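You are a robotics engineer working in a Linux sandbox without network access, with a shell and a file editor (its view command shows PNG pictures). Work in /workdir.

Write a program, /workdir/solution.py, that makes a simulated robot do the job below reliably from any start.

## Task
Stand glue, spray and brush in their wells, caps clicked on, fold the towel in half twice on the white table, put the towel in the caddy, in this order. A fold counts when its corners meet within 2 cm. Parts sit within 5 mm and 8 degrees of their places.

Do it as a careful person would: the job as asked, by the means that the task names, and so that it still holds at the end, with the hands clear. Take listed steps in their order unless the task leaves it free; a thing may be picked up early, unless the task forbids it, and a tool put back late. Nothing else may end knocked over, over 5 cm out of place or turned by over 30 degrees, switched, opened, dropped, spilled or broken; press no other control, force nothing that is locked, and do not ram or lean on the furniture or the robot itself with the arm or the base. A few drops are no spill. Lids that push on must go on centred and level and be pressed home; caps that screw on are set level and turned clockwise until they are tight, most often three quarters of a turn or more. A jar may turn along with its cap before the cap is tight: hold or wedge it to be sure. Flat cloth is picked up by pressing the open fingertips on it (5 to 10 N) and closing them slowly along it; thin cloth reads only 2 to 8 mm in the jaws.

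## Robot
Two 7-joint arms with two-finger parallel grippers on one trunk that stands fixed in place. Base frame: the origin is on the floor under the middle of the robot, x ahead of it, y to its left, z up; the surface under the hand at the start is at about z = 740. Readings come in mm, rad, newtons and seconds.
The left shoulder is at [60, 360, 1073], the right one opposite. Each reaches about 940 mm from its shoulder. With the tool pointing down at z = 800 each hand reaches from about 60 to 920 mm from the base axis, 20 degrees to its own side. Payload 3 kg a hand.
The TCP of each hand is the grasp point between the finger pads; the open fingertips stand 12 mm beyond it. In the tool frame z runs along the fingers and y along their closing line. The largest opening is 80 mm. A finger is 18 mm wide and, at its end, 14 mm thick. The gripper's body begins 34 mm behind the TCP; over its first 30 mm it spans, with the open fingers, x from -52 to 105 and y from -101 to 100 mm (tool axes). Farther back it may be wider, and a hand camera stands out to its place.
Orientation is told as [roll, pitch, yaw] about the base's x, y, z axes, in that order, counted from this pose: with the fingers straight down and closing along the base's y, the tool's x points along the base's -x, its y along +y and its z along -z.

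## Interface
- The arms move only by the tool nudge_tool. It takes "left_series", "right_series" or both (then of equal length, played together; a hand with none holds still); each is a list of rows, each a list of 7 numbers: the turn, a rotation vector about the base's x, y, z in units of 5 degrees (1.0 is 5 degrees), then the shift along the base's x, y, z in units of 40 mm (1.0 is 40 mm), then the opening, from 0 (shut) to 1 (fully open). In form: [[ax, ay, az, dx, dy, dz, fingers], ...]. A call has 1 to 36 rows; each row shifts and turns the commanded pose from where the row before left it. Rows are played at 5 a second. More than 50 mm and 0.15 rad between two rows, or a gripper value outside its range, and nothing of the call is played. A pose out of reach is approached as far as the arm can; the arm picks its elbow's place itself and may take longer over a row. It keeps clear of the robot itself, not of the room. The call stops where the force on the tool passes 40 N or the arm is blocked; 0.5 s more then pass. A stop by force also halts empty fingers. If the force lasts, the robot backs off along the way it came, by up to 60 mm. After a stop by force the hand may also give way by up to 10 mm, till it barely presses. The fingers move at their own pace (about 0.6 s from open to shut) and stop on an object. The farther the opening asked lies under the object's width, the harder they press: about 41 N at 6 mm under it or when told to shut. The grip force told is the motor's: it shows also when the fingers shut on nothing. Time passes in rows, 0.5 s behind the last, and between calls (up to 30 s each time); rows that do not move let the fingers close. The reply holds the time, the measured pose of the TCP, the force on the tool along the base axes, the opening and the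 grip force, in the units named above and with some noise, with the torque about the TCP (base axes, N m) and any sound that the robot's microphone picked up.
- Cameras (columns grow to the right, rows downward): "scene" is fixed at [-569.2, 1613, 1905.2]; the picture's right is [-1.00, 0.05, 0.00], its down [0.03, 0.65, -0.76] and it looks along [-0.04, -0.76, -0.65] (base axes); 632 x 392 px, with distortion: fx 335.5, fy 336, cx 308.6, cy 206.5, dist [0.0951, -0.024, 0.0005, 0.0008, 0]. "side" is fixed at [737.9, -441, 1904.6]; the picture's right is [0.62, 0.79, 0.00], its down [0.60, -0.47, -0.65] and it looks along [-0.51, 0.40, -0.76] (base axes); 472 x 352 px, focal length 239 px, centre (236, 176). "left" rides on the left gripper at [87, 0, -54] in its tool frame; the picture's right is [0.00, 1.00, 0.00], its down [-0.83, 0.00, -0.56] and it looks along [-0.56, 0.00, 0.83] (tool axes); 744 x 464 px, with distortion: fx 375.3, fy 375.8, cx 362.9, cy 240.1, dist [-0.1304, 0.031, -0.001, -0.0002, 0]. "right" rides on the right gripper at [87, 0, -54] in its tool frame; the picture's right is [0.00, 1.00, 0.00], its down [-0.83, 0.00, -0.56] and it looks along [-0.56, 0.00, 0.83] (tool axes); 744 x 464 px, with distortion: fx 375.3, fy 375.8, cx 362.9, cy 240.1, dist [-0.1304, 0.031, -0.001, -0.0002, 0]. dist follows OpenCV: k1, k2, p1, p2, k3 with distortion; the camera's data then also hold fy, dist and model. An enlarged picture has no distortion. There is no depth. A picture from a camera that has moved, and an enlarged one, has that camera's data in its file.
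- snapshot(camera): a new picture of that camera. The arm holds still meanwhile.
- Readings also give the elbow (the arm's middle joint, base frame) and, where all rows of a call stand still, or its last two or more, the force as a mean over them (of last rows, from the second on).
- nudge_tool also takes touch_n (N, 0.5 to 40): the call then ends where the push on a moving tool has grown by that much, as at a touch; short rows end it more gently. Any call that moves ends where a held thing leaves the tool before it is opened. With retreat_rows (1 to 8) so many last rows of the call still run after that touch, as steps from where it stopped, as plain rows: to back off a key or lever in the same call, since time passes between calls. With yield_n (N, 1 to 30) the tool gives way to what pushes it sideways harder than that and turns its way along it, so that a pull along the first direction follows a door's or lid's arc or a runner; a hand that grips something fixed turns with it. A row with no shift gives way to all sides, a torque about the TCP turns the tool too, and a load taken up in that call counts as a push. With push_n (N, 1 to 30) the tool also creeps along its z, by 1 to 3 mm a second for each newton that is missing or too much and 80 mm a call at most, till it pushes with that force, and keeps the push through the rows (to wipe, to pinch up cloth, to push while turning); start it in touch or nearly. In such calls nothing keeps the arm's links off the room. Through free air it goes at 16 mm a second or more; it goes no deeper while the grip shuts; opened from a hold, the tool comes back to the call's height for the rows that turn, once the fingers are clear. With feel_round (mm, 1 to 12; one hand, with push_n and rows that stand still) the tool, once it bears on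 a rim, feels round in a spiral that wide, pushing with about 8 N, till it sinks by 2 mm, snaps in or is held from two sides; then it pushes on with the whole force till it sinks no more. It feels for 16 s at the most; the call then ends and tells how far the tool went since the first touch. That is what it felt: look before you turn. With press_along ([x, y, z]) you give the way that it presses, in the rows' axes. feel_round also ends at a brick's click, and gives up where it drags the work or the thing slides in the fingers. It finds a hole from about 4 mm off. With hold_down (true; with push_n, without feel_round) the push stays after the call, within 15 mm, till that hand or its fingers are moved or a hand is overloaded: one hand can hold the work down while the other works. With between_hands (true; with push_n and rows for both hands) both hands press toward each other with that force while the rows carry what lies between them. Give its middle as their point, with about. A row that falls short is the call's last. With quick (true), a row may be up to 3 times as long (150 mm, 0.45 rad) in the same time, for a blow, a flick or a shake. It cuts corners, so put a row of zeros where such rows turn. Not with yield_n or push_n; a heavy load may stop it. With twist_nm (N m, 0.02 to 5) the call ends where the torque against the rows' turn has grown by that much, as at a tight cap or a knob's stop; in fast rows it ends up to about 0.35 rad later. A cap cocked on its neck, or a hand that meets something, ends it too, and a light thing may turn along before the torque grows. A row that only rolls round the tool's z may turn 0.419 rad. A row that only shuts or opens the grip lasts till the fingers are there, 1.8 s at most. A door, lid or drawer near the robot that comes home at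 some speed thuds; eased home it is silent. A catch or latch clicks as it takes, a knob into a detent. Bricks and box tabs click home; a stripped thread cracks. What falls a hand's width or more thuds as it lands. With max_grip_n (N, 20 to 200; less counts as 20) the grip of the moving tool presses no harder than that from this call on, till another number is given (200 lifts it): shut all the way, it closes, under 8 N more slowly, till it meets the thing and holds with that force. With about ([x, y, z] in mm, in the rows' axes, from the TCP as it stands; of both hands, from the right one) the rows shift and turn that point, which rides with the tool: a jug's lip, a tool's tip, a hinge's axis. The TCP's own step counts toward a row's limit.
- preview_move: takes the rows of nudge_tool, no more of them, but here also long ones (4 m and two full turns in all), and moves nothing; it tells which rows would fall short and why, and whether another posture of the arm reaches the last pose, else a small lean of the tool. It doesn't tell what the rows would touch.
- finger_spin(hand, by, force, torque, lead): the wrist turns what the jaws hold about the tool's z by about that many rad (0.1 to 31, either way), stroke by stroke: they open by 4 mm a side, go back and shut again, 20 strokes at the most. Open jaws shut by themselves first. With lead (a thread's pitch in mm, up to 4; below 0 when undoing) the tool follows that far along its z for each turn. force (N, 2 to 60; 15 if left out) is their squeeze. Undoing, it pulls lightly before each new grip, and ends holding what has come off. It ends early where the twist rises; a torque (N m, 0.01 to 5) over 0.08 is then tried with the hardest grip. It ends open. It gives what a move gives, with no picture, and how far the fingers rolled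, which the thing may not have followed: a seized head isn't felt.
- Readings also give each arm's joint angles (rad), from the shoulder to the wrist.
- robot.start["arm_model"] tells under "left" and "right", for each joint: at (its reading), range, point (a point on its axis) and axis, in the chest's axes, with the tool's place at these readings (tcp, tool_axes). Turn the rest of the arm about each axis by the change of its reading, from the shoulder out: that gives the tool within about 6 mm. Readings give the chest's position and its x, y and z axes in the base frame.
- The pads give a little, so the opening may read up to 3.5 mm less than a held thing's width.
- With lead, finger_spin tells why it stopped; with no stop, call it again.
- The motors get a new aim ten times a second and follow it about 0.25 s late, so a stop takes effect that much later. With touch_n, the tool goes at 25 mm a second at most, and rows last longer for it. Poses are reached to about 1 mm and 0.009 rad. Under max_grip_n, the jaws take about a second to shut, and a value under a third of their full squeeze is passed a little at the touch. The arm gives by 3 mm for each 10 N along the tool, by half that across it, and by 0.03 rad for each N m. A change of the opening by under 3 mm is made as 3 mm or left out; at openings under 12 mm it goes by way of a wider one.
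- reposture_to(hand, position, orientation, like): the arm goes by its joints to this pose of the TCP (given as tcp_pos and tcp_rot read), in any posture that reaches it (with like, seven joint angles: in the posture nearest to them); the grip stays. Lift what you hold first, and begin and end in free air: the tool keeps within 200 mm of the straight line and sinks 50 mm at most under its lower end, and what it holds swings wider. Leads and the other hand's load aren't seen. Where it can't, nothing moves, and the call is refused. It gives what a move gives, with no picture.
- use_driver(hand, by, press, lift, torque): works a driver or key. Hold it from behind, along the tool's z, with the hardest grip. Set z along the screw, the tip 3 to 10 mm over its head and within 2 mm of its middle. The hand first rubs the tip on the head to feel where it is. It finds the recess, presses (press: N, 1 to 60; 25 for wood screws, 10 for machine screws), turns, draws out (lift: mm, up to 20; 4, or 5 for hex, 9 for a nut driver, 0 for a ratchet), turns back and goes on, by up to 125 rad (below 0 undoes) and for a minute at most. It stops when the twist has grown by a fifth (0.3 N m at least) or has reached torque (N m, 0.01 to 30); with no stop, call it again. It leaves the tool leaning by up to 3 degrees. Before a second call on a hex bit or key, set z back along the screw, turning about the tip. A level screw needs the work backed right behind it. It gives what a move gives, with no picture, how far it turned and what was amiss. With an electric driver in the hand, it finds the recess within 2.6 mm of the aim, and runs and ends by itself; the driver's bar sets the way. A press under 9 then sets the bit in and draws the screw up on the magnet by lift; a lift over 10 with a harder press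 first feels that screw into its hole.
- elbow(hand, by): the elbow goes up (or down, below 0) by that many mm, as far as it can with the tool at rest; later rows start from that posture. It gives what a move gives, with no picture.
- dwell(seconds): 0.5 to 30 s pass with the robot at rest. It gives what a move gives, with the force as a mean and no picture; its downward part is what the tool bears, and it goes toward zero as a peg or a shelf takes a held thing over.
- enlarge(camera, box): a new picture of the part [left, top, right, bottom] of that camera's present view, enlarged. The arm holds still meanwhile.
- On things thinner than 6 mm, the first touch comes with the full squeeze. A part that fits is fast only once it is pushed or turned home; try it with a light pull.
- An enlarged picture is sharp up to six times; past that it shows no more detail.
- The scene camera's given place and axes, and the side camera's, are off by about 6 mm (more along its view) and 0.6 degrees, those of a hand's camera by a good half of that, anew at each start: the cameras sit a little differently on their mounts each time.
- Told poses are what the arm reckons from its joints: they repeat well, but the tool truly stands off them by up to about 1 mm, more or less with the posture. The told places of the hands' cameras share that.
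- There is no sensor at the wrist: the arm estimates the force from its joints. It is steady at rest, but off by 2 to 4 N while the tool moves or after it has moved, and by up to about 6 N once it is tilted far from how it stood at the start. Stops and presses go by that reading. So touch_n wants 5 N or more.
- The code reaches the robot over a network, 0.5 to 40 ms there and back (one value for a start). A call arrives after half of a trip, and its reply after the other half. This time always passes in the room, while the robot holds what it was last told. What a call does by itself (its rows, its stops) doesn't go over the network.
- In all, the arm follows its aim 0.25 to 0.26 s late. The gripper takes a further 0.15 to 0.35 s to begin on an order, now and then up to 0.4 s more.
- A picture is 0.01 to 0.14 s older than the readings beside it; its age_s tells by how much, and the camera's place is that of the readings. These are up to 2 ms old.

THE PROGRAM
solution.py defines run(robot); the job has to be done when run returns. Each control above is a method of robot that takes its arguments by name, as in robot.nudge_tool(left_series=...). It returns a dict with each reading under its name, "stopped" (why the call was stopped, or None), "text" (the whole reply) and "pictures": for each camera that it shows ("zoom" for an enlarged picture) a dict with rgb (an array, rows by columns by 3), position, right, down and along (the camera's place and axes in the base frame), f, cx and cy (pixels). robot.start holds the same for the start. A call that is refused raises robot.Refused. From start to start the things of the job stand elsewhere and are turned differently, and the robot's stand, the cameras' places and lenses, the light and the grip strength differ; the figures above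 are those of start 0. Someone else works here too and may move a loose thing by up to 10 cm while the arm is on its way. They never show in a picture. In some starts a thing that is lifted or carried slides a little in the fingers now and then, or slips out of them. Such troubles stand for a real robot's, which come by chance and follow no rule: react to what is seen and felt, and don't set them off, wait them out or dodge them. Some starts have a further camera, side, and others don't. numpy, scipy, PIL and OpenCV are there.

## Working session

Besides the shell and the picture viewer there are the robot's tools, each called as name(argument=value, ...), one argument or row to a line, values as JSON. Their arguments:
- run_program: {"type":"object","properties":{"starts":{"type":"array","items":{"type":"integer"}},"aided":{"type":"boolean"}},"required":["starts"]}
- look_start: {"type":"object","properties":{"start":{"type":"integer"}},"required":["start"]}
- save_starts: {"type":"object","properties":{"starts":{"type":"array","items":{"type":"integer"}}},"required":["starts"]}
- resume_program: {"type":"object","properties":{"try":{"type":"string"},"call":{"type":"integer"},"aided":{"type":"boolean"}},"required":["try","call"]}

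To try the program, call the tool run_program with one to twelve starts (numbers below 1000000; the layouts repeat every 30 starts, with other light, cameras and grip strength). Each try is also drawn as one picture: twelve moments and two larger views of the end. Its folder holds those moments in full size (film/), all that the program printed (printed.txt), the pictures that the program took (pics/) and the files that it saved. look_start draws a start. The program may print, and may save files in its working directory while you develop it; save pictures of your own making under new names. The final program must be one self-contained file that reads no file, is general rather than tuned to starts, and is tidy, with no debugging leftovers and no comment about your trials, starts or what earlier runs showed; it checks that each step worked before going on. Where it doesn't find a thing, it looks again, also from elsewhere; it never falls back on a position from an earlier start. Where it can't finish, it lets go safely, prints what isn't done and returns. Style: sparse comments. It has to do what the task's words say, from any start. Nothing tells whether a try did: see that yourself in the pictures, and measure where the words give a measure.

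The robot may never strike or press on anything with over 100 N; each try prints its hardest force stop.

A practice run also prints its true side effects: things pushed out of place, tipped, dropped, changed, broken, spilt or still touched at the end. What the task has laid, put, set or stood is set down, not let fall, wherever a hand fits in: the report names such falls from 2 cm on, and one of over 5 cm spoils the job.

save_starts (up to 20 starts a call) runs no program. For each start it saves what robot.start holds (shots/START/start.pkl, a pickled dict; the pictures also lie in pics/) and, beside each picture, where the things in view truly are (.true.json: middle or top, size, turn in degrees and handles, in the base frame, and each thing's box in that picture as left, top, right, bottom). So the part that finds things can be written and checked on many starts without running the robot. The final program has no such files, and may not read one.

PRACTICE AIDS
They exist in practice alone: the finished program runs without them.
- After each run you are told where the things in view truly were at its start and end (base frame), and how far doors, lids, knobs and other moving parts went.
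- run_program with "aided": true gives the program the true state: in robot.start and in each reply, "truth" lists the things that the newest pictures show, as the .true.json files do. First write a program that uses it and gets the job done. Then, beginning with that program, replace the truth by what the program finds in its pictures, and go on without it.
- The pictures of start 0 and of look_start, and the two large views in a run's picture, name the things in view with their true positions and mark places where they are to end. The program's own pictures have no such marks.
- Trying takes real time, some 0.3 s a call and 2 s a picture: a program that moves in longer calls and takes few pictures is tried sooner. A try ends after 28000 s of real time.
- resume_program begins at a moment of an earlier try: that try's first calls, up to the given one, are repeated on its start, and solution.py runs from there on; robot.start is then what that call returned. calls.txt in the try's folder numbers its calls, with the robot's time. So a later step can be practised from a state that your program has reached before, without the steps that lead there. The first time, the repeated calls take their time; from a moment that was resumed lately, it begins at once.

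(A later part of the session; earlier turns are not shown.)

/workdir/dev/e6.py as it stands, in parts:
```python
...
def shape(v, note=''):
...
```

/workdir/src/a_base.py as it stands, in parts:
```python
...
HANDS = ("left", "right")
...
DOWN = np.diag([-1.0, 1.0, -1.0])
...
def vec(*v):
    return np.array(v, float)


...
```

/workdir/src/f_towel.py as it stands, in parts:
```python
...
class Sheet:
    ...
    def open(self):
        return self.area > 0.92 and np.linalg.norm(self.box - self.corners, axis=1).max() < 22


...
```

```bash
cd /workdir; cat src/f_towel.py
```

```text
# ---------------------------------------------------------------- the towel's outline

WIDTH = 315.0
PRESS = 751.0


class Tip:
    """A point of the outline that juts out, with the two straight stretches that leave it."""

    def __init__(self, border, k):
        self.p, self.arms, self.runs, middles, wobble = border[k], [], [], [], []
        for way in (1, -1):
            side = border[(k + way * np.arange(6, 345)) % len(border)]
            middle = side[:30].mean(0)
            arm = np.linalg.svd(side[:30] - middle)[2][0]
            arm *= np.sign(arm @ (middle - self.p))
            wobble.append(np.std((side[:30] - middle) @ np.cross(arm, UP)))
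            bends = [abs((side[:n] - side[0]) @ np.cross(unit(side[n] - side[0]), UP)).max() > 2.5 + n / 60
                     for n in range(20, len(side), 4)]
            self.runs.append(side[16 + 4 * (bends + [True]).index(True)] - self.p)
            self.arms.append(arm)
            middles.append(middle)
        self.angle = (heading(self.arms[1]) - heading(self.arms[0])) % 360
        along = np.linalg.lstsq(np.c_[self.arms[0], -self.arms[1]], middles[1] - middles[0], rcond=None)[0]
        self.blunt = np.linalg.norm(border - middles[0] - along[0] * self.arms[0], axis=1).min()
        self.wobble = max(wobble)
        self.chance = (0.1 + 0.85 * math.exp(-((self.angle - 90) / 15) ** 2) * math.exp(-(self.wobble / 2.5) ** 2))

    def normal(self, k):
        return np.cross(self.arms[k], UP) * (1 - 2 * k)

    def holds(self):
        """Places to nip it, each with the way out over the edge and its worth."""
        out = -unit(self.arms[0] + self.arms[1])
        along = 16 / math.tan(math.radians(min(self.angle, 100) / 2))
        beside = [(self.p + along * self.arms[k], self.normal(k), 1.0) for k in (0, 1)]
        return beside + [(self.p - 4 * out, out, 0.85)]


class Sheet:
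    """The towel's outline on the table, counter-clockwise in steps of a millimetre."""

    def __init__(self, chart, blob, whole):
        self.whole, self.area = whole, blob.sum() * chart.cell ** 2 / WIDTH ** 2
        self.middle = at(chart.place(np.argwhere(blob).mean(0)[::-1])[0], 0)
        line = ndimage.gaussian_filter1d(np.pad(chart.place(outline(blob)), ((0, 0), (0, 1))), 1.5, axis=0, mode="wrap")
        way = np.r_[0, np.cumsum(np.linalg.norm(np.diff(line, axis=0), axis=1))]
        self.border = np.column_stack([np.interp(np.arange(way[-1]), way, column) for column in line.T])
        ahead, behind = (np.roll(self.border, k, 0) - self.border for k in (-22, 22))
        bend = np.degrees(np.arctan2(behind[:, 1], behind[:, 0]) - np.arctan2(ahead[:, 1], ahead[:, 0])) % 360
        sharpest = (bend == ndimage.minimum_filter1d(bend, 41, mode="wrap")) & (bend < 145)
        self.tips = [Tip(self.border, k) for k in np.flatnonzero(sharpest)]
        self.box = np.pad(cv2.boxPoints(cv2.minAreaRect(self.border[:, :2].astype(np.float32))), ((0, 0), (0, 1))).astype(float)
        self.sides = sorted(norm(self.box[k] - self.box[1]) for k in (0, 2))
        self.corners = np.array([self.border[np.argmax(self.border @ (b - self.box.mean(0)))] for b in self.box])

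    def open(self):
        return self.area > 0.92 and np.linalg.norm(self.box - self.corners, axis=1).max() < 22


def find_sheet(view, far):
    chart = Chart(view.eye[:2] - 400, (min(view.eye[0] + 400, far), view.eye[1] + 400), 1.0)
    level = chart.points(TABLE + 2)
    orange = view.sample(255 * (view.tones["orange"] & view.open).astype(np.uint8), level) > 127
    found = blobs(cv2.morphologyEx(orange.astype(np.uint8), cv2.MORPH_CLOSE, np.ones((3, 3))), 6000)
    if not found:
        return None
    unseen = ndimage.binary_dilation(view.sample(view.open.astype(np.uint8), level) == 0, iterations=4)
    return Sheet(chart, ndimage.binary_fill_holes(found[0]), not (unseen & found[0]).any())


# ---------------------------------------------------------------- handling the towel

def nip_axes(out, side, tilt=0.0, dip=3.0):
    """Fingers closing across an edge that faces `out`, the outer one lower, the camera to the left (1) or right (-1)."""
    return turn(np.cross(UP, out), dip) @ tool(heading(out) - 90 * side, tilt)


def gap(poses, opening=44):
    """The least distance between the two hands."""
    left, right = (p + hand_points(opening) @ axes.T for p, axes in poses.values())
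    return cKDTree(left).query(right, distance_upper_bound=60)[0].min()


def abreast(middle, across, span, tilts, turns=(0, 0)):
    """Both hands with their cameras outward; `across` is the heading from the right one to the left one."""
    return {h: (middle + SIDE[h] * toward(across) * span / 2, tool(across - 180 * (h == "left") + turns[k], tilts[k]))
            for k, h in enumerate(HANDS)}


class Folder:
    def __init__(self, bench):
        self.bench, self.rig = bench, bench.rig
        self.place, self.missed = vec(bench.near + 220, -230, 0), []
        self.start = max(bench.near + 20, 372)
        self.side = next((y for y in range(70, -150, -5) if self.side_fits(y)), -150)
        self.laid = False

    # ------------------------------------------------------------ room and reach

    def fits(self, h, p, axes, opening=44):
        if not (within_reach(h, p, axes) and within_reach(h, at(p, 860), axes)):
            return False
        skin = hand_points(opening)
        points = p + skin @ axes.T
        fingers = skin[:, 2] > -12
        return (self.bench.caddy.level(points[fingers], 8).max() == TABLE and points[fingers, 0].min() > self.bench.near + 2
                and self.bench.headroom(points[~fingers], self.bench.things(), 10) > 5)

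    def side_fits(self, y):
        """Whether the towel's left side, and the left hand on it, stay clear of the caddy."""
        side = np.linspace((self.start - 20, y, PRESS), (self.start + WIDTH + 40, y, PRESS), 14)
        return self.bench.caddy.level(side, 22).max() == TABLE and all(
            self.bench.room((p + (0, 10, 12), tool(-90)), 44, self.bench.things(), 15) > 5 for p in side)

    def leaning(self, middle, across, span):
        """The least outward lean that keeps the wrists apart and the hands within reach."""
        least = np.clip((250 - span) / 8, 0, 17)
        options = [(-min(least + extra, 20), -least) for extra in (0, 6, 12, 18)]
        return next((tilts for tilts in options if within_reach("left", *abreast(middle, across, span, tilts)["left"])), options[-1])

    def grips(self, h, holds, yaw, least):
        """Poses for nipping at one of the holds, each with its worth, the best first."""
        found = []
        for (p, out, worth), side in itertools.product(holds, (-1, 1)):
            change = abs(wrap(heading(out) - 90 * side - yaw))
            if change < 100:
                for tilt in (-least, -least - 9, -20):
                    pose = (at(p - 12 * out, PRESS - 0.1 * tilt), nip_axes(out, side, max(tilt, -20), 0))
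                    if self.fits(h, *pose):
                        found.append((worth * (1 - (change / 200) ** 2), pose))
                        break
        return sorted(found, key=lambda grip: -grip[0])

    # ------------------------------------------------------------ looking and gripping

    def stand_by(self, h):
        p = vec(430, 280, 1000) if h == "left" else vec(450, -480, 980)
        if norm(self.rig.aim[h][0] - p) > 5:
            self.rig.travel(h, p, tool(-90 * SIDE[h]), FULL, height=930)

    def look(self, height=500):
        self.stand_by("left")
        around = itertools.cycle([(0, 0, 0), (0, -200, 0), (0, 200, 0)])
        for attempt in range(5):
            p = np.clip(self.place, (400, -450, 0), (620, 50, 0))
            view = self.bench.overlook("right", p, min(height + 60 * attempt, 600), 90 - 45 * (attempt % 3))
            sheet = find_sheet(view, self.bench.far)
            self.place = sheet.middle if sheet else vec(self.bench.near + 220, -230, 0) + next(around)
            if sheet and sheet.whole:
                draw_sheet(self.rig, view, sheet)
                return sheet
        raise Failed("the towel was not found")

    def nip(self, poses, jaw=40):
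        """Presses the open fingertips on the cloth and shuts them; returns the hands that hold it."""
        rig = self.rig
        for h in reversed(list(poses)):
            rig.travel(h, at(poses[h][0], 830), poses[h][1], jaw, height=890)
        rig.play([{h: (p + 14 * UP,) for h, (p, _) in poses.items()}], speed=150)
        lag = {h: np.clip(rig.aim[h][0] - rig.pos(h), -2, 2) for h in poses}
        free = {h: rig.force(h)[2] for h in poses}
        rig.play([{h: (p + lag[h] + 3.5 * UP,) for h, (p, _) in poses.items()}], speed=30)
        push = {h: rig.force(h)[2] - free[h] for h in poses}
        rig.play([{h: (rig.aim[h][0] + (0.3 * (push[h] - 7) if push[h] > 2.5 else -3.5) * UP,) for h in poses}], speed=25)
        before = {h: round(rig.force(h)[2] - free[h], 1) for h in poses}
        rig.play([{h: (None, None, 0) for h in poses}], max_grip_n=40)
        rig.play([{h: (rig.aim[h][0] + 3 * UP, None, 0) for h in poses}, {**{h: () for h in poses}, "rows": 2}], max_grip_n=200)
        niplog(rig, poses, before)
        held = [h for h in poses if rig.width(h) > 0.8]
        self.missed += [at(poses[h][0], 0) for h in poses if h not in held]
        return held

    def let_go(self, hands, jaw=30, away=(0, 0, 0)):
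        rig = self.rig
        rig.play([{h: (None, None, jaw) for h in hands}])
        rig.play([{h: (rig.aim[h][0] + away,) for h in hands},
                  {h: (at(rig.aim[h][0] + away, max(rig.aim[h][0][2], 810)),) for h in hands}], speed=100)

    # ------------------------------------------------------------ spreading

    def drape(self, poses, length, end):
        """Lowers the hanging cloth while drawing it away from the robot; poses(x, z) gives the hands."""
        top = TABLE + length + 25
        x = max(end - length - 110, 280)
        legs = [poses(x + 100, top + 5) | {"speed": 140}, poses(x + 100, top + 5) | {"rows": 4}, poses(x, top + 5) | {"speed": 250}]
        path = [(x + 40, top - 30), (x + 130, top - 50), (end - 55, 790), (end - 25, 770), (end, 760)]
        return self.rig.play(legs + [poses(*point) for point in path], speed=220)

    def by_tip(self, sheet):
        """Hangs the towel from one tip, which leaves a true corner trailing."""
        for tip in sorted(sheet.tips, key=lambda tip: -tip.chance - norm(tip.p - sheet.middle) / 200):
            for _, (p, axes) in self.grips("right", tip.holds(), 50, 0)[:1]:
                mark('one', [p])
                if self.nip({"right": (p, axes)}):
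                    end, y = min(self.start + 440, self.bench.far - 85), self.side - WIDTH / 2
                    self.rig.move("right", at(p, 900))
                    self.rig.play([{"right": pose} for pose in sweep("right", self.rig.aim["right"], (vec(420, y, 1080), tool(90)))])
                    self.drape(lambda x, z: {"right": (vec(x, y, z), tool(90))}, 380, end)
                    self.place, self.missed = vec(end - 210, y, 0), []
                return self.let_go(["right"])
        raise Failed("no part of the towel can be gripped")

    def pairs(self, sheet):
        """Pairs of holds with how much nearer to flat the towel is likely to get by them."""
        chance = {tip: tip.chance * (1 if not self.laid or tip.p[0] < sheet.middle[0] else 0.7) for tip in sheet.tips}
        for a, b in itertools.combinations(sheet.tips, 2):
            span = norm(a.p - b.p)
            joined = any(norm(one.p + run - other.p) < 25 for one, other in ((a, b), (b, a)) for run in one.runs)
            both = chance[a] * chance[b]
            worth = (0.25 * max(chance[a], chance[b]) + 0.05) * min(span / WIDTH, 1)
            worth += both * (0.15 if span > WIDTH + 15 else 1.0 if joined and span > WIDTH - 25 else 0.5)
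            yield worth, a.holds(), b.holds()
        for tip, k in itertools.product(sheet.tips, (0, 1)):
            length, along = norm(tip.runs[k]), unit(tip.runs[k])
            if 150 < length < WIDTH + 10:
                out = np.cross(along, UP) * (1 - 2 * k)
                yield 0.75 * chance[tip] * length / WIDTH, tip.holds(), [(tip.p + (length - 15) * along, out, 1.0)]

    def best_pair(self, sheet):
        rig, found = self.rig, []
        for worth, *holds in sorted(self.pairs(sheet), key=lambda pair: -pair[0]):
            holds.sort(key=lambda options: options[0][0] @ vec(0.3, -1, 0))
            line = holds[0][0][0] - holds[1][0][0]
            if norm(line) > 125 and 25 < heading(line) < 178:
                least = np.clip((250 - norm(line)) / 8, 0, 17)
                grips = [self.grips(h, options, heading(line) - 180 * (h == "left"), least) for h, options in zip(HANDS, holds)]
                both = [(worth * a * b, {"left": left, "right": right}) for (a, left), (b, right) in itertools.product(*grips)]
                found += sorted((pair for pair in both if gap(pair[1]) > 18), key=lambda pair: -pair[0])[:3]
        for worth, poses in sorted(found, key=lambda pair: -pair[0])[:20]:
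            legs = [{h: pose} for h in HANDS[::-1] for pose in rig.route(h, rig.aim[h], (at(poses[h][0], 830), poses[h][1]), 890)]
            if rig.can(legs + [poses] + self.hoist(poses)):
                log('  pair', round(worth, 2))
                return poses
        return None

    def hoist(self, poses):
        """Legs that lift both hands from their holds to side by side over the free part of the table."""
        left, right = (p for p, _ in poses.values())
        across, span = heading(left - right), norm(left - right)
        own = [angles(h, *poses[h]) for h in HANDS]
        middle = vec(430, self.side - max(span, WIDTH) / 2, 1060)
        first = np.r_[(left + right)[:2] / 2, 830, across, span, own[0][1], own[1][1],
                      wrap(own[0][0] - across + 180), wrap(own[1][0] - across)]
        last = np.r_[middle, 90, span, self.leaning(middle, 90, span), 0, 0]
        return [abreast(q[:3], q[3], q[4], q[5:7], q[7:]) for q in np.linspace(first, last, 4)]

    def by_pair(self, poses):
        """Lifts the towel by two holds, draws it taut between them and lays it down again."""
        rig = self.rig
        mark('two', [p for p, _ in poses.values()])
        if len(self.nip(poses)) < 2:
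            return self.let_go(HANDS)
        rig.play(self.hoist(poses), spin=0.12)
        middle, span = (rig.aim["left"][0] + rig.aim["right"][0]) / 2, norm(rig.aim["left"][0] - rig.aim["right"][0])
        last = np.r_[middle, 90, span, self.leaning(middle, 90, span)]
        stop = rig.play([abreast(last[:3], 90, 1.45 * WIDTH, last[5:7])], touch_n=7)
        if min(rig.width(h) for h in HANDS) < 0.8:
            log('NOTE lost')
        taut = norm(rig.pos("left") - rig.pos("right"))
        log('TAUT', round(span), round(taut), stop, rig.force('left'), rig.force('right'), rig.width('left'), rig.width('right'))
        bitelog(rig)
        span = min(taut - 8, self.side - self.bench.right - 125)
        y = min(self.side - 15 - span / 2, max(self.side - WIDTH / 2 - 20, self.bench.right + 125 + span / 2))
        length = math.hypot(300, max(0, 290 - taut)) if taut < 340 else 260
        end = self.start + min(length - 10, 320)
        tilts = self.leaning(vec(end, y, 762), 90, span)
        rig.play([abreast(last[:3], 90, span, last[5:7])], speed=60)
        self.drape(lambda x, z: abreast(vec(x, y, z), 90, span, tilts), length, end)
        self.place, self.missed, self.laid = vec(end - 135, y, 0), [], True
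        release(self)

    def spread(self):
        for _ in range(8):
            sheet = self.look()
            if sheet.open():
                return sheet
            poses = self.best_pair(sheet)
            self.by_pair(poses) if poses else self.by_tip(sheet)
        raise Failed("the towel could not be spread out")
```

```bash
cd /workdir; cat dev/old/d_stow_v1.py; cat dev/dbg.py dev/tw2.py dev/e25.py dev/mk.sh dev/lg.sh
```

```text
# ---------------------------------------------------------------- glue, spray, brush and caps

ORDER = ("glue", "spray", "brush", "glue cap", "spray cap")
GRIP_HEIGHT = {"glue": 55.0, "spray": 66.0, "brush": 62.0, "glue cap": 21.0, "spray cap": 26.0}


def hand_points(opening):
    """Points on the skin of the fingers, gripper, camera and wrist, in the tool's axes."""
    near = opening / 2
    boxes = [(-32, 32, -101, 101, -105, -34), (-53, -30, -19, 19, -82, -43), (30, 105, -22, 22, -80, -40), (-50, 50, -50, 50, -260, -105)]
    for s in (-1, 1):
        boxes += [(-9, 9, s * near, s * (near + 14), -10, TIP), (-11, 11, s * near, s * (near + 27), -34, -10)]
    points = []
    for box in boxes:
        lines = [np.linspace(a, b, 2 + int(abs(b - a) / 14)) for a, b in zip(box[::2], box[1::2])]
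        grid = np.stack(np.meshgrid(*lines, indexing="ij"), -1)
        skin = np.ones(grid.shape[:3], bool)
        skin[1:-1, 1:-1, 1:-1] = False
        points.append(grid[skin])
    return np.vstack(points)


class Stower:
    def __init__(self, rig):
        self.rig, self.caddy, self.hand = rig, None, "left"
        self.done, self.loose, self.calibrated = set(), {}, set()

    # ------------------------------------------------------------ looking

    def use(self, h):
        if h != self.hand:
            self.rig.park(self.hand)
            self.hand = h
        if h not in self.calibrated:
            self.calibrate()

    def vantages(self, target, wishes):
        """Pictures of a place, for each wish (yaw, tilt, distance) from as near that yaw as the arm allows."""
        rig, h, views, used = self.rig, self.hand, [], []
        for yaw, tilt, distance in wishes:
            for change in (0, -30, 30, -60, 60, -90, -120, 90):
                axes = tool(SIDE[h] * (yaw + change), tilt)
                p = target - distance * axes @ vec(-0.45, 0, 0.89) - axes @ LENS
                fresh = all(abs(yaw + change - a) > 50 or tilt != b for a, b in used)
                if fresh and 300 < norm((p - shoulder(h))[:2]) < 760 and rig.reaches(h, rig.route(h, rig.aim[h], (p, axes), 910)):
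                    rig.travel(h, p, axes, FULL)
                    views.append(rig.look(h))
                    used.append((yaw + change, tilt))
                    break
        return views

    def seek_caddy(self):
        rig, h = self.rig, self.hand
        for x, y in ((470, 180), (540, 380), (500, -50), (620, 200), (400, 450), (500, -300)):
            for view in self.vantages(vec(x, y, TABLE), [(0, 28, 500)]):
                self.caddy = find_caddy(view)
                if self.caddy:
                    return
        raise Failed("the caddy was not found")

    def calibrate(self):
        for _ in range(3):
            if not self.caddy:
                self.seek_caddy()
            views = self.vantages(self.caddy.place((0, 40, FLOOR)), [(0, 28, 330), (0, 0, 320), (-90, 0, 320)])
            result = calibrate(views, self.caddy) if len(views) > 1 else None
            if result:
                self.rig.mount[self.hand], self.caddy = result
                self.calibrated.add(self.hand)
                return
            self.caddy = None
        raise Failed("the caddy could not be measured")

    def standing(self):
        return {name: stowed(name, self.caddy, name + " cap" in self.done) for name in WELLS if name in self.done}

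    def survey(self, attempt=0):
        """Finds the caddy again, checks what is stowed and finds what is loose."""
        for _ in range(3):
            yaw = -40 * (attempt % 3)
            views = self.vantages(self.caddy.place((0, 40, BLOCK)), [(yaw, 0, 330 + 50 * attempt), (yaw - 75, 0, 330 + 50 * attempt)])
            fits = [self.caddy.refined(view) for view in views]
            if fits and all(fits) and norm(fits[0].pose[:2] - fits[-1].pose[:2]) < 5:
                break
            self.seek_caddy()
        else:
            raise Failed("the caddy could not be measured")
        self.caddy = Caddy(np.mean([fit.pose for fit in fits], 0))
        blank = [np.zeros_like(view.open) for view in views]
        for name in WELLS:
            yaws = range(0, 180, 15) if name == "brush" else [0]
            options = {(): 0.35, (name,): max(agreement(stowed(name, self.caddy, False, yaw), views, blank) for yaw in yaws)}
            if name in SHOULDERS:
                options[name, name + " cap"] = agreement(stowed(name, self.caddy, True), views, blank)
            log('  stowed?', name, np.round(list(options.values()), 2))
            self.done = self.done - {name, name + " cap"} | set(max(options, key=options.get))
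        self.loose = {}
        for name in ORDER:
            if name not in self.done:
                thing = find_thing(name, views, self.caddy, self.others())
                if thing:
                    self.loose[name] = thing
                log('  found', name, thing and (thing.place((0, 0, thing.height / 2)).round(1), round(thing.lean())))

    def others(self, but=None):
        return [thing for name, thing in (self.standing() | self.loose).items() if name != but]

    # ------------------------------------------------------------ planning

    def headroom(self, points, things, margin=3.0):
        """How far the points stay above the table, the caddy and the things."""
        points = points[points[:, 2] < 900]
        if not len(points):
            return 50.0
        under = self.caddy.level(points, margin)
        if things:
            discs = np.vstack([thing.discs() for thing in things])
            over = np.linalg.norm(points[:, None, :2] - discs[:, :2], axis=2) < discs[:, 3] + margin + 5
            under = np.maximum(under, (over * discs[:, 2]).max(1))
        return float((points[:, 2] - under).min())

    def room(self, pose, opening, things, margin=3.0):
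        return self.headroom(pose[0] + hand_points(opening) @ pose[1].T, things, margin)

    def grasp(self, thing, axes):
        """The hand's place for a grip on the thing with these axes."""
        p = thing.place((0, 0, GRIP_HEIGHT[thing.name]))
        if thing.lean() > 45:
            lowest = (hand_points(0)[:, 2] > -11) * (hand_points(0) @ axes[2])
            rise = max(0, thing.p[2] - thing.radius + 2 - lowest.min() - p[2])
            p = p - axes[:, 2] * rise / -axes[2, 2]
        return p, axes

    def goal(self, name):
        """Where the thing's foot ends, and how far above that it first meets something."""
        if name in WELLS:
            return self.caddy.well(name), BLOCK - FLOOR
        bottle = self.standing()[name.split()[0]]
        return bottle.place((0, 0, SHOULDERS[bottle.name])), bottle.height - SHOULDERS[bottle.name]

    def options(self, thing, h):
        """Grips and the hand's poses at the goal, the most promising first."""
        foot, _ = self.goal(thing.name)
        jaw = 2 * thing.radius + 18
        things = self.others(thing.name)
        easy = [heading(p - shoulder(h)) - 20 * SIDE[h] for p in (thing.p, foot)]
        lying = thing.lean() > 45
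        if lying:
            grips = [(0.3 * (15 + tilt), tool(heading(thing.axes[:, 2]) + 180, tilt)) for tilt in (-15, -8)]
        else:
            grips = [(abs(a) / 60, tool(easy[0] + a)) for a in range(-105, 106, 15)]
        found = []
        for cost, axes in grips:
            pick = self.grasp(thing, axes)
            rooms = [self.room(pick, jaw, things, margin) for margin in (2, 9)]
            if rooms[0] < 1:
                continue
            cost += 2 * (rooms[1] < 1)
            yaw, tilt, _ = angles(h, *pick)
            for a in range(-180, 180, 15) if lying else range(-105, 106, 15):
                end = tool(easy[1] + a, tilt + 90 * lying)
                place = (foot + end @ axes.T @ (pick[0] - thing.p), end)
                strain = abs(wrap(easy[1] + a - heading(foot - shoulder(h)))) if lying else abs(a)
                if not lying or strain < 125:
                    found.append((cost + (abs(strain - 70) / 30 if lying else strain / 60 + abs(easy[1] + a - yaw) / 60), pick, place))
        things = [other for other in things if other.name != thing.name.split()[0]]
        for strict in (True, False):
            for _, pick, place in sorted(found, key=lambda option: option[0]):
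                if (self.room(place, jaw, things, 9) > 5) == strict and self.room(place, jaw, things) > 2:
                    yield pick, place

    def plan(self, thing):
        rig = self.rig
        for h in (self.hand, OTHER[self.hand]):
            for pick, place in itertools.islice(self.options(thing, h), 14):
                poses = rig.route(h, rig.aim[h], pick, 910) + rig.route(h, pick, place, 910)
                if rig.reaches(h, poses):
                    return h, pick, place
        raise Failed(f"no way to take the {thing.name} to its place")

    # ------------------------------------------------------------ handling

    def pose(self):
        return self.rig.pos(self.hand), self.rig.axes(self.hand)

    def take(self, thing, pick):
        """Looks once more from just above, grips, and returns the thing as it is held."""
        rig, h, name = self.rig, self.hand, thing.name
        rise = thing.discs()[:, 2].max() + TIP + 22 - pick[0][2]
        rig.travel(h, pick[0] + max(rise, 50) * UP, pick[1], 2 * thing.radius + 18)
        view = rig.look(h)
        hidden = covered(view, self.others(name))
        moves = np.diag([3, 3, 0, 0, 0, 0.05 * (thing.lean() > 45)])
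        seen = thing.refined(view, moves, thing.place((0, 0, thing.middle)), hidden)
        log('  pre', name, (seen.p - thing.p).round(1), round(agreement(seen, [view], [hidden]), 2))
        if agreement(seen, [view], [hidden]) < 0.5:
            raise Failed(f"the {name} is no longer where it was seen")
        p, axes = self.grasp(seen, seen.axes @ thing.axes.T @ pick[1])
        rig.move(h, at(p, seen.discs()[:, 2].max() + TIP + 6), axes, speed=80)
        if rig.move(h, p + rig.aim[h][0] - rig.pos(h), touch_n=8):
            raise Failed(f"the fingers met something beside the {name}")
        rig.grip(h, 0)
        if not self.holds(seen):
            raise Failed(f"the fingers missed the {name}")
        view = rig.look(h)
        return self.by_foot(seen.refined(view, self.play_in_hand(3, 0.03, 0.008), self.pose()[0]), view)

    def holds(self, thing):
        return -4 < self.rig.width(self.hand) - 2 * thing.radius < 2.5

    def play_in_hand(self, level, upward, swing):
        """The shifts and turns that are likely for a thing between the pads."""
        axes = self.pose()[1]
        moves = np.zeros((4, 6))
        moves[:3, :3] = 1.5 * axes[:, 1], level * unit(np.cross(axes[:, 1], UP)), upward * UP
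        moves[3, 3:] = swing * axes[:, 1]
        return moves

    def by_foot(self, held, view):
        return held.refined(view, np.c_[held.axes[:, :2].T, np.zeros((2, 3))], held.p, span=(-1, 12))

    def gauge(self, held, view):
        """The held thing as it sits in the fingers now."""
        if not self.holds(held):
            raise Failed(f"the {held.name} slipped out")
        pivot, blank = self.pose()[0], np.zeros_like(view.open)
        moves = self.play_in_hand(1, 1, math.radians(1))[1:]
        sunk = BLOCK - held.p[2] + 15 if held.name in WELLS else -1

        def score(q):
            return held.moved(q @ moves, pivot).match(view, blank)[0] * (1 - 0.003 * (abs(q[0]) + abs(q[2])))

        start = max((vec(0, -d, 0) for d in range(0, 26, 2)), key=score)
        now = held.moved(climb(score, start, (2, 2, 4), 2)[0] @ moves, pivot)
        now = now.refined(view, self.play_in_hand(1, 3, 0.03), pivot, span=(sunk, 200))
        log('  gauge', (now.p - held.p).round(1), round(np.degrees(norm(twist(held.axes, now.axes))), 1), round(agreement(now, [view], [blank]), 2))
        if norm(now.p - held.p) < 3 and norm(twist(held.axes, now.axes)) < 0.06:
            return held
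        log('NOTE slid', (now.p - held.p).round(0), round(np.degrees(norm(twist(held.axes, now.axes)))))
        return self.by_foot(now, view) if sunk < 0 else now

    def carry(self, held, place):
        """Takes it, as low as is safe, to where the camera sees both it and its place."""
        rig, h = self.rig, self.hand
        start = self.pose()
        things = self.others(held.name)
        body = (held.place(np.vstack([corners for _, corners in held.parts])) - start[0]) @ start[1]
        skin = np.vstack([hand_points(2 * held.radius), body])
        p, axes = place[0] + (self.goal(held.name)[1] + 26) * UP, place[1]
        if axes[2, 2] > -0.7:
            p = max((p + d * axes[:, 1] - 65 * at(axes[:, 2], 0) for d in (-55, 55)),
                    key=lambda q: self.headroom(q + skin @ axes.T, things, 15))
        for height in np.arange(max(start[0][2] + 15, p[2]), 950, 10):
            poses = rig.route(h, start, (p, axes), height)
            steps = [(a[0] + f * (b[0] - a[0]), spun(f * twist(a[1], b[1])) @ a[1])
                     for a, b in zip(poses, poses[1:]) for f in np.linspace(0, 1, 7)]
            if all(self.headroom(q + skin @ turned.T, things, 8) > 22 for q, turned in steps) and rig.reaches(h, poses):
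                break
        rig.travel(h, p, axes, height=height, speed=130, spin=0.11)
        return held.carried(start, self.pose())

    def target(self, held, view):
        """Where the held thing's foot is to end, from a close picture."""
        name = held.name
        if name in WELLS:
            caddy = self.caddy.centred(view, name, covered(view, [held, *self.others(name)]))
            if caddy is None:
                caddy = self.caddy.refined(view) or find_caddy(view)
                log('NOTE no well', caddy and (caddy.pose - self.caddy.pose).round(1))
            self.caddy = caddy or self.caddy
            return self.caddy.well(name)
        bottle = self.standing()[name.split()[0]]
        hidden = covered(view, [held])
        seen = bottle.refined(view, np.diag([1.5, 1.5, 0, 0, 0, 0]), bottle.p, hidden, span=(55, 200))
        log('  bottle', (seen.p - bottle.p).round(1), round(agreement(seen, [view], [hidden]), 2))
        return seen.place((0, 0, SHOULDERS[bottle.name]))

    def steer(self, held, foot, gaps):
        """Brings the held thing upright over a place in steps, each making good the arm's lag."""
        rig, h = self.rig, self.hand
        for k, gap in enumerate(gaps):
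            start = self.pose()
            spin = spun(np.cross(held.axes[:, 2], UP))
            lag = at(rig.aim[h][0] - start[0], 0) * (k > 0)
            wish = foot + gap * UP + spin @ (start[0] - held.p) + lag
            far = norm(wish - start[0]) > 30
            stop = rig.move(h, wish, spin @ (rig.aim[h][1] if k else start[1]), **({"speed": 70} if far else {"touch_n": 9}))
            held = held.carried(start, self.pose())
            if stop:
                break
        log('  off', (held.p - foot).round(1), round(held.lean(), 1))
        return held

    def lower(self, held, foot, force):
        rig, h, start = self.rig, self.hand, self.pose()
        rig.shift(h, (foot[2] - held.p[2] - 0.3 * force) * UP, touch_n=force, speed=20 if force < 10 else 10)
        log('  left', round(held.carried(start, self.pose()).p[2] - foot[2], 1))
        return held.carried(start, self.pose())

    def seat(self, held):
        rig, h, name = self.rig, self.hand, held.name
        view = rig.look(h)
        held = self.gauge(held, view)
        tr(rig, name)
        foot, entry = self.target(held, view), self.goal(name)[1]
        show(view, [held], self.caddy, 'hover')
        clicks = rig.clicks
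        held = self.lower(self.steer(held, foot, (entry + 17, entry + 9, entry + 3)), foot, 9)
        if held.p[2] > foot[2] + 4 and rig.clicks == clicks:
            view = rig.look(h)
            held = self.gauge(held, view)
            show(view, [held], self.caddy, 'stuck')
            tr(rig, name)
        if held.p[2] > foot[2] + 6 and rig.clicks == clicks:
            start = self.pose()
            rig.play([{h: (), "rows": 10}], push_n=8, feel_round=4, press_along=[0, 0, -1])
            held = held.carried(start, self.pose())
            log('  left F', round(held.p[2] - foot[2], 1))
        for force in (14, 22, 30) if name not in WELLS else ():
            if rig.clicks == clicks:
                held = self.lower(held, foot, force)
        rig.play([{h: (None, None, 2 * held.radius + 12), "rows": 3, "slow": True}])
        rig.move(h, None, None, 2 * held.radius + 26 if name == "brush" else None)
        rig.move(h, at(rig.aim[h][0], 900), speed=100)

    def run(self):
        rig = self.rig
        rig.park("right")
        self.use("left")
        tries = dict.fromkeys(ORDER, 0)
        while True:
            self.survey()
            name = next((name for name in ORDER if name not in self.done), None)
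            if name is None:
                return
            tries[name] += 1
            if tries[name] > 3:
                raise Failed(f"the {name} could not be put in place")
            log('=== ', name)
            try:
                if name not in self.loose:
                    raise Failed(f"the {name} was not found")
                thing = self.loose[name]
                h, pick, place = self.plan(thing)
                log('  plan', h, angles(h, *pick).round(), angles(h, *place).round())
                self.use(h)
                self.seat(self.carry(self.take(thing, pick), place))
            except Failed as trouble:
                log('TROUBLE', trouble)
                tr(rig, name)
                rig.move(self.hand, None, None, min(FULL, rig.width(self.hand) + 25))
                rig.move(self.hand, at(rig.aim[self.hand][0], max(910, rig.aim[self.hand][0][2])), speed=100)

import time as _time, pickle as _pickle
def log(*a):
    with open('log.txt', 'a') as f: print(*a, file=f)
_call = Rig.call
_N = [0]
LAST = {}
def _dbg_call(self, name, **args):
    t = _time.time()
    L = _call(self, name, **args)
    if name != 'preview_move': _N[0] += 1
    if L.get('truth'):
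        LAST.update({t_['name'] + ('T' if 'top' in t_ else ''): t_ for t_ in L['truth']})
    s = '#%d %s w%.1f' % (_N[0], name, _time.time() - t)
    if 'time' in L:
        s += ' t%.1f' % L['time']
        for h in HANDS:
            if h + '_series' in args or args.get('hand') == h or name == 'dwell':
                s += ' | %s %s r%s F%s w%.1f g%.0f' % (h[0].upper(), L[h + '_tcp_pos'], np.round(np.degrees(L[h + '_tcp_rot'])).astype(int).tolist(), L[h + '_wrist_force'], L[h + '_gripper_width'], L[h + '_grip_force'])
        known = ('stops so far', 'time', 'left_', 'right_', 'chest', 'left joints allow', 'right joints allow')
        extra = [l for l in L['text'].split('\n') if not l.startswith(known)]
        if extra: s += ' !! ' + ' / '.join(extra)
    elif name == 'preview_move':
        s += ' ' + L['text']
    else:
        s += ' ' + str(args)
    log(s)
    return L
Rig.call = _dbg_call
def corners(rig, cam='scene', fresh=True):
    if fresh: rig.call('snapshot', camera=cam)
    t = LAST.get('towel')
    if t is None: return None
    log('   own', [[int(v) for v in c] for c in t['own_corners']], 'open', t.get('lies_open'), 'top', t.get('top_z'), {k: v for k, v in t.items() if k not in ('own_corners', 'lies_open', 'top_z', 'name', 'corners', 'centre')})
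    return np.array(t['own_corners'])
TN = {'glue': 'glue stick', 'spray': 'bed spray', 'brush': 'nozzle brush'}
def tr(g, name, fresh=True):
    if 'truth' not in g.robot.start: return
    if fresh: g.call('snapshot', camera='side' if 'side' in g.robot.start['pictures'] else 'scene')
    t = LAST.get(TN.get(name, name)); c = LAST.get('caddyT')
    if t and c: log('   TRUE', name, t['centre'], 'tilt', t.get('tilt'), 'yaw', t.get('yaw'), '| caddy', c['top'], c['yaw'])
def show(v, things, caddy, tag):
    k = 2; im = cv2.resize(v.rgb, None, fx=k, fy=k, interpolation=cv2.INTER_CUBIC)
    for t in things:
        if t is None: continue
        pts, _ = t.contour(v)
        for p in v.project(t.place(pts)): cv2.circle(im, (int((p[0] + .5) * k), int((p[1] + .5) * k)), 1, (255, 255, 0), -1)
    if caddy:
        for p in v.project(caddy.points): cv2.circle(im, (int((p[0] + .5) * k), int((p[1] + .5) * k)), 1, (0, 255, 0), -1)
    cv2.imwrite('dbg_%03d_%s.jpg' % (_N[0], tag), im[..., ::-1])
SH = {'k': 0}
def draw_sheet(rig, view, sheet):
    ch = Chart(sheet.middle[:2] - 250, sheet.middle[:2] + 250, 1.0)
    im = view.sample(view.rgb, ch.points(742)).copy()
    def ix(p): i = ch.index(p); return int(i[1]), int(i[0])
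    for t in sheet.tips:
        p = t.p; cv2.circle(im, ix(p), 3, (0, 255, 0), 2); cv2.putText(im, '%d' % (100 * t.chance), (ix(p)[0] - 35, ix(p)[1] + 15), 0, 0.6, (0, 120, 0), 2)
        for r in t.runs:
            if norm(r) > 120: cv2.line(im, ix(p), ix(p + r), (0, 255, 255), 1)
    c = corners(rig, fresh=False)
    for k, q in enumerate(c if c is not None else ()):
        cv2.circle(im, ix(q), 4, (0, 0, 255), 2); cv2.putText(im, '%d:%d' % (k, q[2] - 740), (ix(q)[0] + 5, ix(q)[1]), 0, 0.6, (0, 0, 255), 2)
    cv2.putText(im, '%.2f %dx%d' % (sheet.area, *sheet.sides), (270, 490), 0, 0.8, (255, 255, 0), 2)
    SH.update(im=im, ix=ix, k=SH['k'] + 1); mark('', [])
    log('SHEET', SH['k'], 'area %.2f' % (sheet.area), np.round(sheet.sides), sheet.middle[:2].round(), np.linalg.norm(sheet.box - sheet.corners, axis=1).round())
def mark(note, pts):
    for p in pts: cv2.circle(SH['im'], SH['ix'](p), 8, (255, 0, 255), 2)
    cv2.putText(SH['im'], note, (10, 490), 0, 0.8, (255, 255, 0), 2)
    cv2.imwrite('top_%02d.jpg' % SH['k'], SH['im'][..., ::-1])
    if note: log('ACT', note)
def true_bench(g):
    b = Bench(g)
    for t in g.robot.start['truth']: LAST[t['name'] + ('T' if 'top' in t else '')] = t
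    if 'caddyT' not in LAST or 'white tableT' not in LAST: g.call('snapshot', camera='scene')
    c = LAST['caddyT']; b.caddy = Caddy((*c['top'][:2], c['yaw']))
    for n in ('glue', 'spray'):
        t = LAST.get(TN[n])
        if t: b.loose[n] = Thing(n, at(t['centre'], 744))
    b.done = {'glue', 'spray', 'brush', 'glue cap', 'spray cap'}; b.loose = {k + '_': v for k, v in b.loose.items()}
    return b
X = {}
def niplog(rig, poses, before): log('NIP', before, [(rig.width(h), rig.read[h + '_grip_force']) for h in poses])
def bitelog(rig): pass
def two(g, note):
    for h in HANDS:
        v = g.look(h); cv2.imwrite('pic_%03d_%s.png' % (_N[0], note), v.rgb[140:, 180:560, ::-1])
    c = np.array(LAST['towel']['own_corners'])
    log('REL', note, [(c[np.linalg.norm(c - X['p'][h], axis=1).argmin()] - at(X['p'][h], 740)).round().tolist() for h in HANDS])
def release(f):
    g = f.rig; X['p'] = {h: g.pos(h) for h in HANDS}; two(g, 'end')
    jaw, fwd = X['v']
    g.play([{**{h: (g.aim[h][0] + (fwd, 0, 0), None, jaw) for h in HANDS}, 'rows': 3, 'slow': True}]); two(g, 'open')
    g.play([{h: (at(g.aim[h][0], 800),) for h in HANDS}], speed=80); two(g, 'up')
def resumed(robot, near=246, right=-522):
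    g = Rig(robot); g.read = g.call('dwell', seconds=0.5); g.call('snapshot', camera='scene'); robot.start['truth'] = []
    for h in HANDS: g.sync(h); g.jaw[h] = g.width(h)
    b = true_bench(g); t = LAST['white tableT']['top']; b.near, b.far, b.right = t[0] - 398, t[0] + 180, t[1] - 338
    return g, b
def run(robot):
    g, b = resumed(robot)
    f = Folder(b); f.place = vec(530, -110, 0)
    for v in ((30, 0), (60, 0), (60, 25)):
        X['v'] = v
        f.by_pair(f.best_pair(f.look()))
    f.look()
#!/bin/bash
cd /workdir; cat src/*.py dev/dbg.py $(for n in "$@"; do echo dev/$n.py; done) > solution.py; python3 -c "import ast;ast.parse(open('solution.py').read())"
#!/bin/bash
# lg.sh start [run]: compact log
cd /workdir; d=$(ls -d runs/${2}*_start$1 | tail -1); grep -v "snapshot\|every row is in reach" $d/log.txt | sed 's/nudge_tool //; s/ w[0-9.]* t/ t/; s/; the commanded pose.*//; s/the force on the tool changed by as much as was asked/TOUCH/; s/stopped in row//' | cut -c1-${W:-220}
```

```bash
cd /workdir; cat dev/e16.py dev/e19.py dev/e20.py; cat dev/tw.py; cat dev/lib.py; cat dev/e22.py
```

```text
def run(robot):
    g = Rig(robot)
    far, near, u, back = ends(corners(g, 'right'))
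    R = {'left': tool(heading(u) - 180), 'right': tool(heading(u))}
    S = {'left': far[0] - 14 * u + 5 * back, 'right': far[1] + 14 * u + 5 * back}
    g.play([{h: (at(S[h], 900), R[h], 30) for h in HANDS}])
    nip(g, {'left': (S['left'], tool(heading(u) - 180, 0, -2)), 'right': (S['right'], tool(heading(u), 0, 2))}, 36, 751)
    pic(g, 'left', 'grip'); _, near, _, _ = ends(pic(g, 'right', 'grip'))
    E = {'left': near[0] - 14 * u - 28 * back, 'right': near[1] + 14 * u - 28 * back}
    def leg(f): return {h: (at(S[h] + f * (E[h] - S[h]), 752 + 18 * f + 100 * math.sin(math.pi * f) ** 0.8),) for h in HANDS}
    g.play([leg(f) for f in (0.05, 0.15, 0.3, 0.5, 0.7, 0.85, 0.95, 0.9999)], speed=150)
    pic(g, 'left', 'end'); pic(g, 'right', 'end')
    g.play([{**{h: (None, None, 18) for h in HANDS}, 'rows': 1}])
    g.play([{h: (at(g.aim[h][0] + 15 * back, 800),) for h in HANDS}, {h: (at(g.aim[h][0], 860),) for h in HANDS}], speed=100)
    g.travel('left', vec(450, 300, 950), tool(-90))
    c = top(g, 'right', near.mean(0) - 75 * back, 'fold1', 400, 0)
    m = c.mean(0) - 70 * back; h = 'right'
    g.travel(h, at(m, 790), tool(0), 80, height=800)
    g.play([{h: (at(m, 764),)}, {h: (at(m, 753),), 'speed': 30}])
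    pic(g, h, 'press')
    e = vec(510, -200, 753)
    g.play([{h: (e, tool(90))}], speed=60, spin=0.08)
    pic(g, h, 'turned')
    g.move(h, at(e, 800), speed=60)
    top(g, 'right', e, 'turned', 400, 60)
def run(robot):
    g = Rig(robot)
    c = corners(g, 'right')
    p = vec(669 - 4, -272 + 15, 0); R = tool(90, 0, 4)
    g.travel('right', at(p, 800), R, 42, height=850)
    nip(g, {'right': (p, R)}, 42)
    c = pic(g, 'right', 'grip')
    g.move('right', at(p, 765), tool(90, -12))
    q = vec(669 + 10 - 4, -125 - 18, 0); L = tool(-90, -20, -4)
    g.travel('left', at(q, 860) + (0, 60, 0), L, 42, height=860)
    pic(g, 'left', 'pre')
    nip(g, {'left': (q, L)}, 42, 754)
    c = pic(g, 'left', 'grip')
    S = {'left': q, 'right': p}; dx = c[2:, 0].mean() + 28
    E = {h: vec(dx, S[h][1] - 3, 0) for h in HANDS}
    def leg(f): return {h: (at(S[h] + f * (E[h] - S[h]), 758 + 17 * f + 100 * math.sin(math.pi * f) ** 0.8),) for h in HANDS}
    g.play([leg(f) for f in (0.05, 0.15, 0.3)], speed=150)
    pic(g, 'left', 'mid'); pic(g, 'right', 'mid')
    g.play([leg(f) for f in (0.5, 0.7, 0.85, 0.95, 0.9999)], speed=150)
    pic(g, 'left', 'end'); pic(g, 'right', 'end')
    log(g.joints('left'), g.joints('right'), g.read['left_elbow'], g.read['right_elbow']); zoom(g, 'side', g.pos('left') + (0, -60, 200), 90, 'z')
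    g.play([{**{h: (None, None, 20) for h in HANDS}, 'rows': 1}])
    g.play([{h: (at(g.aim[h][0] + (-15, 0, 0), 800),) for h in HANDS}, {h: (at(g.aim[h][0] + (0, 40 * SIDE[h], 0), 860),) for h in HANDS}], speed=100)
    g.travel('left', vec(450, 300, 950), tool(-90))
    top(g, 'right', vec(440, -200), 'fold2', 350, 0); zoom(g, 'scene', vec(440, -200, 750), 22, 'z')
def rel(c): return np.round(c - c.mean(0)).astype(int).tolist()
def run(robot):
    g = Rig(robot); h = 'left'
    c = corners(g, 'right'); log('REL', rel(c))
    g.travel('right', vec(420, -480, 800), tool(90, -20))
    g.move('right', vec(430, -470, 800), tool(90, -20))
    p = vec(526 - 8, -195, 0); R = tool(-90, 0, -5)
    g.travel(h, at(p, 800), R, 56, height=850)
    nip(g, {h: (p, R)}, 56, 753)
    log('REL', rel(pic(g, h, 'grip')))
    g.play([{h: (at(p + (-25, 0, 0), 800),)}, {h: (at(p + (-70, 0, 0), 870),)}, {h: (at(p + (-110, 0, 0), 930),)}], speed=100)
    log('REL', rel(pic(g, h, 'hang'))); zoom(g, 'scene', g.pos(h) - (0, 0, 80), 25, 'z'); pic(g, 'right', 'side')
    x0 = 400
    g.play([{h: (vec(x0 - 30, -195, 900),)}, {h: (vec(x0 + 10, -195, 875),)}], speed=100)
    log('REL', rel(pic(g, 'right', 'side')))
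    g.play([{h: (vec(x0 + 70, -195, 840),)}], speed=100)
    log('REL', rel(pic(g, 'right', 'side')))
    g.play([{h: (vec(x0 + 120, -195, 795),)}, {h: (vec(x0 + 140, -195, 765),)}], speed=100)
    log('REL', rel(pic(g, 'right', 'side')))
    g.play([{h: (None, None, 30)}])
    g.play([{h: (g.aim[h][0] + (10, 0, 30),)}, {h: (g.aim[h][0] + (10, 0, 100),)}], speed=100)
    pic(g, 'right', 'side')
    g.travel('left', vec(450, 300, 950), tool(-90))
    log('REL', rel(top(g, 'right', vec(470, -200), 'laid', 350, 0)))
K=[0]
def top(g, h, p, note='', height=400, yaw=0):
    R = tool(yaw, 25)
    g.travel(h, at(p, TABLE + height) - R @ LENS, R, 80, height=860)
    v = g.look(h)
    ch = Chart(vec(p[0] - 200, p[1] - 200), vec(p[0] + 200, p[1] + 200), 0.8)
    im = v.sample(v.rgb, ch.points(743)).copy()
    c = corners(g, h, False)
    for k, q in enumerate(c):
        i = ch.index(q); cv2.circle(im, (int(i[1]), int(i[0])), 4, (0, 0, 255), 1); cv2.putText(im, '%d:%d' % (k, q[2] - 740), (int(i[1]) + 5, int(i[0]) + 12 * (k % 2)), 0, 0.5, (0, 0, 255), 1)
    cv2.putText(im, note, (150, 30), 0, 0.7, (255, 255, 0), 2)
    cv2.imwrite('top_%02d.png' % K[0], im[..., ::-1]); K[0] += 1
    return c
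def pic(g, h, note=''):
    v = g.look(h); cv2.imwrite('pic_%03d_%s.png' % (_N[0], note), v.rgb[..., ::-1]); return corners(g, h, False)
def zoom(g, cam, p, size, note=''):
    v = View(g.robot.start['pictures'][cam]) if cam in g.robot.start.get('pictures', {}) else View(g.call('snapshot', camera=cam)['pictures'][cam])
    u = v.project(p); r = g.call('enlarge', camera=cam, box=[int(u[0] - size), int(u[1] - size * .7), int(u[0] + size), int(u[1] + size * .7)])
    cv2.imwrite('pic_%03d_%s.png' % (_N[0], note), r['pictures']['zoom']['rgb'][..., ::-1])
def pinch(g, grabs, jaw=30, z=751.3, steps=3):
    g.play([{h: (at(p, 800), R, jaw) for h, (p, R) in grabs.items()}, {h: (at(p, z + 11),) for h, (p, R) in grabs.items()}, {**{h: (at(p, z),) for h, (p, R) in grabs.items()}, 'speed': 30}])
    g.play([{**{h: (None, None, 0) for h in grabs}, 'rows': steps, 'slow': True}])
    g.play([{h: (g.aim[h][0] + 3 * UP, None, 0) for h in grabs}, {**{h: () for h in grabs}, 'rows': 2}])
def ends(c):
    far = c[np.argsort(-c[:, 0])[:2]]; far = far[np.argsort(-far[:, 1])]
    near = c[np.argsort(c[:, 0])[:2]]; near = near[np.argsort(-near[:, 1])]
    return far, near, unit(at(far[0] - far[1], 0)), unit(at(near.mean(0) - far.mean(0), 0))
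def nip(g, grabs, jaw=36, z=751.5):
    g.play([{h: (at(p, 800), R, jaw) for h, (p, R) in grabs.items()}, {h: (at(p, z + 11),) for h, (p, R) in grabs.items()}, {**{h: (at(p, z),) for h, (p, R) in grabs.items()}, 'speed': 30}])
    g.play([{h: (None, None, 0) for h in grabs}], max_grip_n=40)
    g.play([{h: (g.aim[h][0] + 3 * UP, None, 0) for h in grabs}, {**{h: () for h in grabs}, 'rows': 2}])
import sys,pickle,json,glob,time
from PIL import Image
for f in ('a_base','b_view','c_things','d_bench','f_towel'): exec(open('/workdir/src/%s.py'%f).read())
log=print
np.set_printoptions(precision=2,suppress=True,linewidth=170)
def loadview(png, jaw=80, mount=None):
    d=json.load(open(png[:-4]+'.json')); d['rgb']=np.array(Image.open(png).convert('RGB'))
    v=View(d)
    x=np.array([[0,1,0],[-0.83,0,-0.56],[-0.56,0,0.83]]).T; x=x/np.linalg.norm(x,axis=0)
    R=v.axes@x.T; p=v.eye-R@LENS
    if mount is not None: v.mount(mount)
    v.mask_fingers(p,R,jaw); v.tcp=(p,R)
    return v
def draw(v,things=(),caddy=None,k=2):
    im=cv2.resize(v.rgb,None,fx=k,fy=k,interpolation=cv2.INTER_CUBIC)
    for t in things:
        if t is None: continue
        pts,_=t.contour(v)
        for p in v.project(t.place(pts)): cv2.circle(im,(int((p[0]+.5)*k),int((p[1]+.5)*k)),1,(255,255,0),-1)
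    if caddy:
        for p in v.project(caddy.points): cv2.circle(im,(int((p[0]+.5)*k),int((p[1]+.5)*k)),1,(0,255,0),-1)
    return im
COL={'blue':(0,0,160),'purple':(200,0,255),'green':(0,255,0),'red':(255,0,0),'yellow':(255,255,0),'orange':(255,128,0),'white':(200,200,200)}
def toneimg(v):
    im=np.zeros_like(v.rgb)
    for k,c in COL.items(): im[v.tones[k]]=c
    im[~v.open]//=3
    return im
def run(robot):
    g = Rig(robot); b = true_bench(g)
    g.travel('left', vec(430, 280, 1000), tool(-90), FULL, height=930); 
    b.measure_table(); log('LIMITS', np.round([b.near, b.far, b.right]), LAST['white tableT']['top'], {h: e.round(1)[:3] for h, e in g.mount.items()})
    f = Folder(b); log('LANE', f.side, f.start)
    try: f.spread(); log('FLAT')
    except Failed as e: log('FAILED', e)
```

```bash
cd /workdir; ls shots | head -50 | tr '\n' ' '; cat > /tmp/a.py <<'E'
exec(open('/workdir/dev/lib.py').read())
import os
out=[]
for s in sorted(int(x) for x in os.listdir('shots')):
    d=pickle.load(open(f'shots/{s}/start.pkl','rb'))
    for h in HANDS:
        p=vec(*d[h+'_tcp_pos']); R=Rotation.from_euler('xyz',d[h+'_tcp_rot']).as_matrix()@DOWN
        pic=d['pictures'][h]
        e=(vec(*pic['position'])-p)@R; a=vec(*pic['along'])@R; r=vec(*pic['right'])@R
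        out.append([*e,*a,*r,pic['f'],pic['cx'],pic['cy'],*pic['rgb'].shape[:2]])
out=np.array(out); np.set_printoptions(precision=4)
print(out.mean(0)); print(out.std(0)); print(out.min(0)); print(out.max(0))
print(d.keys()); print({k:v for k,v in pic.items() if k!='rgb'})
E
python3 /tmp/a.py; W=200 bash dev/lg.sh 9 034 | grep -i "REL\|SHEET\|NIP\|TAUT"
```

```text
0 1 10 11 12 13 14 15 16 17 18 19 2 20 21 22 23 24 25 26 27 28 29 3 4 5 6 7 8 9 [ 86.5359   0.0088 -53.4797  -0.5622  -0.       0.827    0.0001   1.       0.0001 375.3    362.9    240.1    464.     744.    ]
[0.6397 0.4495 0.5336 0.0009 0.001  0.0006 0.0011 0.     0.001  0.     0.     0.     0.     0.    ]
[ 83.7     -0.9345 -54.      -0.5648  -0.0028   0.8252  -0.002    1.      -0.0022 375.3    362.9    240.1    464.     744.    ]
[ 87.5      0.8595 -50.      -0.5607   0.0019   0.828    0.0028   1.       0.0022 375.3    362.9    240.1    464.     744.    ]
dict_keys(['stopped', 'text', 'time', 'left_tcp_pos', 'left_tcp_rot', 'left_wrist_force', 'left_moment', 'left_gripper_width', 'left_grip_force', 'left_joint angles', 'left_elbow', 'right_tcp_pos', 'right_tcp_rot', 'right_wrist_force', 'right_moment', 'right_gripper_width', 'right_grip_force', 'right_joint angles', 'right_elbow', 'chest position', 'chest axes', 'pictures', 'arm_model'])
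{'position': array([ 377.4, -222.9, 1103.8]), 'right': array([-0.0041,  1.    , -0.0001]), 'down': array([0.8289, 0.0034, 0.5595]), 'along': array([ 0.5595,  0.0022, -0.8289]), 'f': 375.3, 'cx': 362.9, 'cy': 240.1, 'fy': 375.8, 'dist': array([-0.1304,  0.031 , -0.001 , -0.0002,  0.    ]), 'model': 'radial', 'age_s': 0.029}
SHEET 1 area 1.04 [322. 325.] [ 542. -131.] [9. 5. 6. 7.]
NIP {'left': np.float64(7.5), 'right': np.float64(5.9)} [(1.8, 35.9), (1.8, 36.2)]
TAUT 281 291  1 (right hand): TOUCH
REL end [[-0.0, 14.0, 9.0], [-0.0, -1.0, 19.0]]
REL open [[2.0, 11.0, 18.0], [14.0, -1.0, 12.0]]
REL up [[12.0, 13.0, 10.0], [18.0, 0.0, 1.0]]
SHEET 2 area 1.03 [322. 325.] [ 519. -114.] [ 5.  4. 13.  9.]
NIP {'left': np.float64(5.6), 'right': np.float64(6.3)} [(1.6, 36.0), (0.0, 28.2)]
SHEET 3 area 1.01 [316. 324.] [ 503. -112.] [13.  5. 13.  8.]
NIP {'left': np.float64(7.5), 'right': np.float64(8.8)} [(1.8, 35.8), (0.0, 25.7)]
SHEET 4 area 1.01 [317. 323.] [ 489. -112.] [10.  5. 14.  9.]
```

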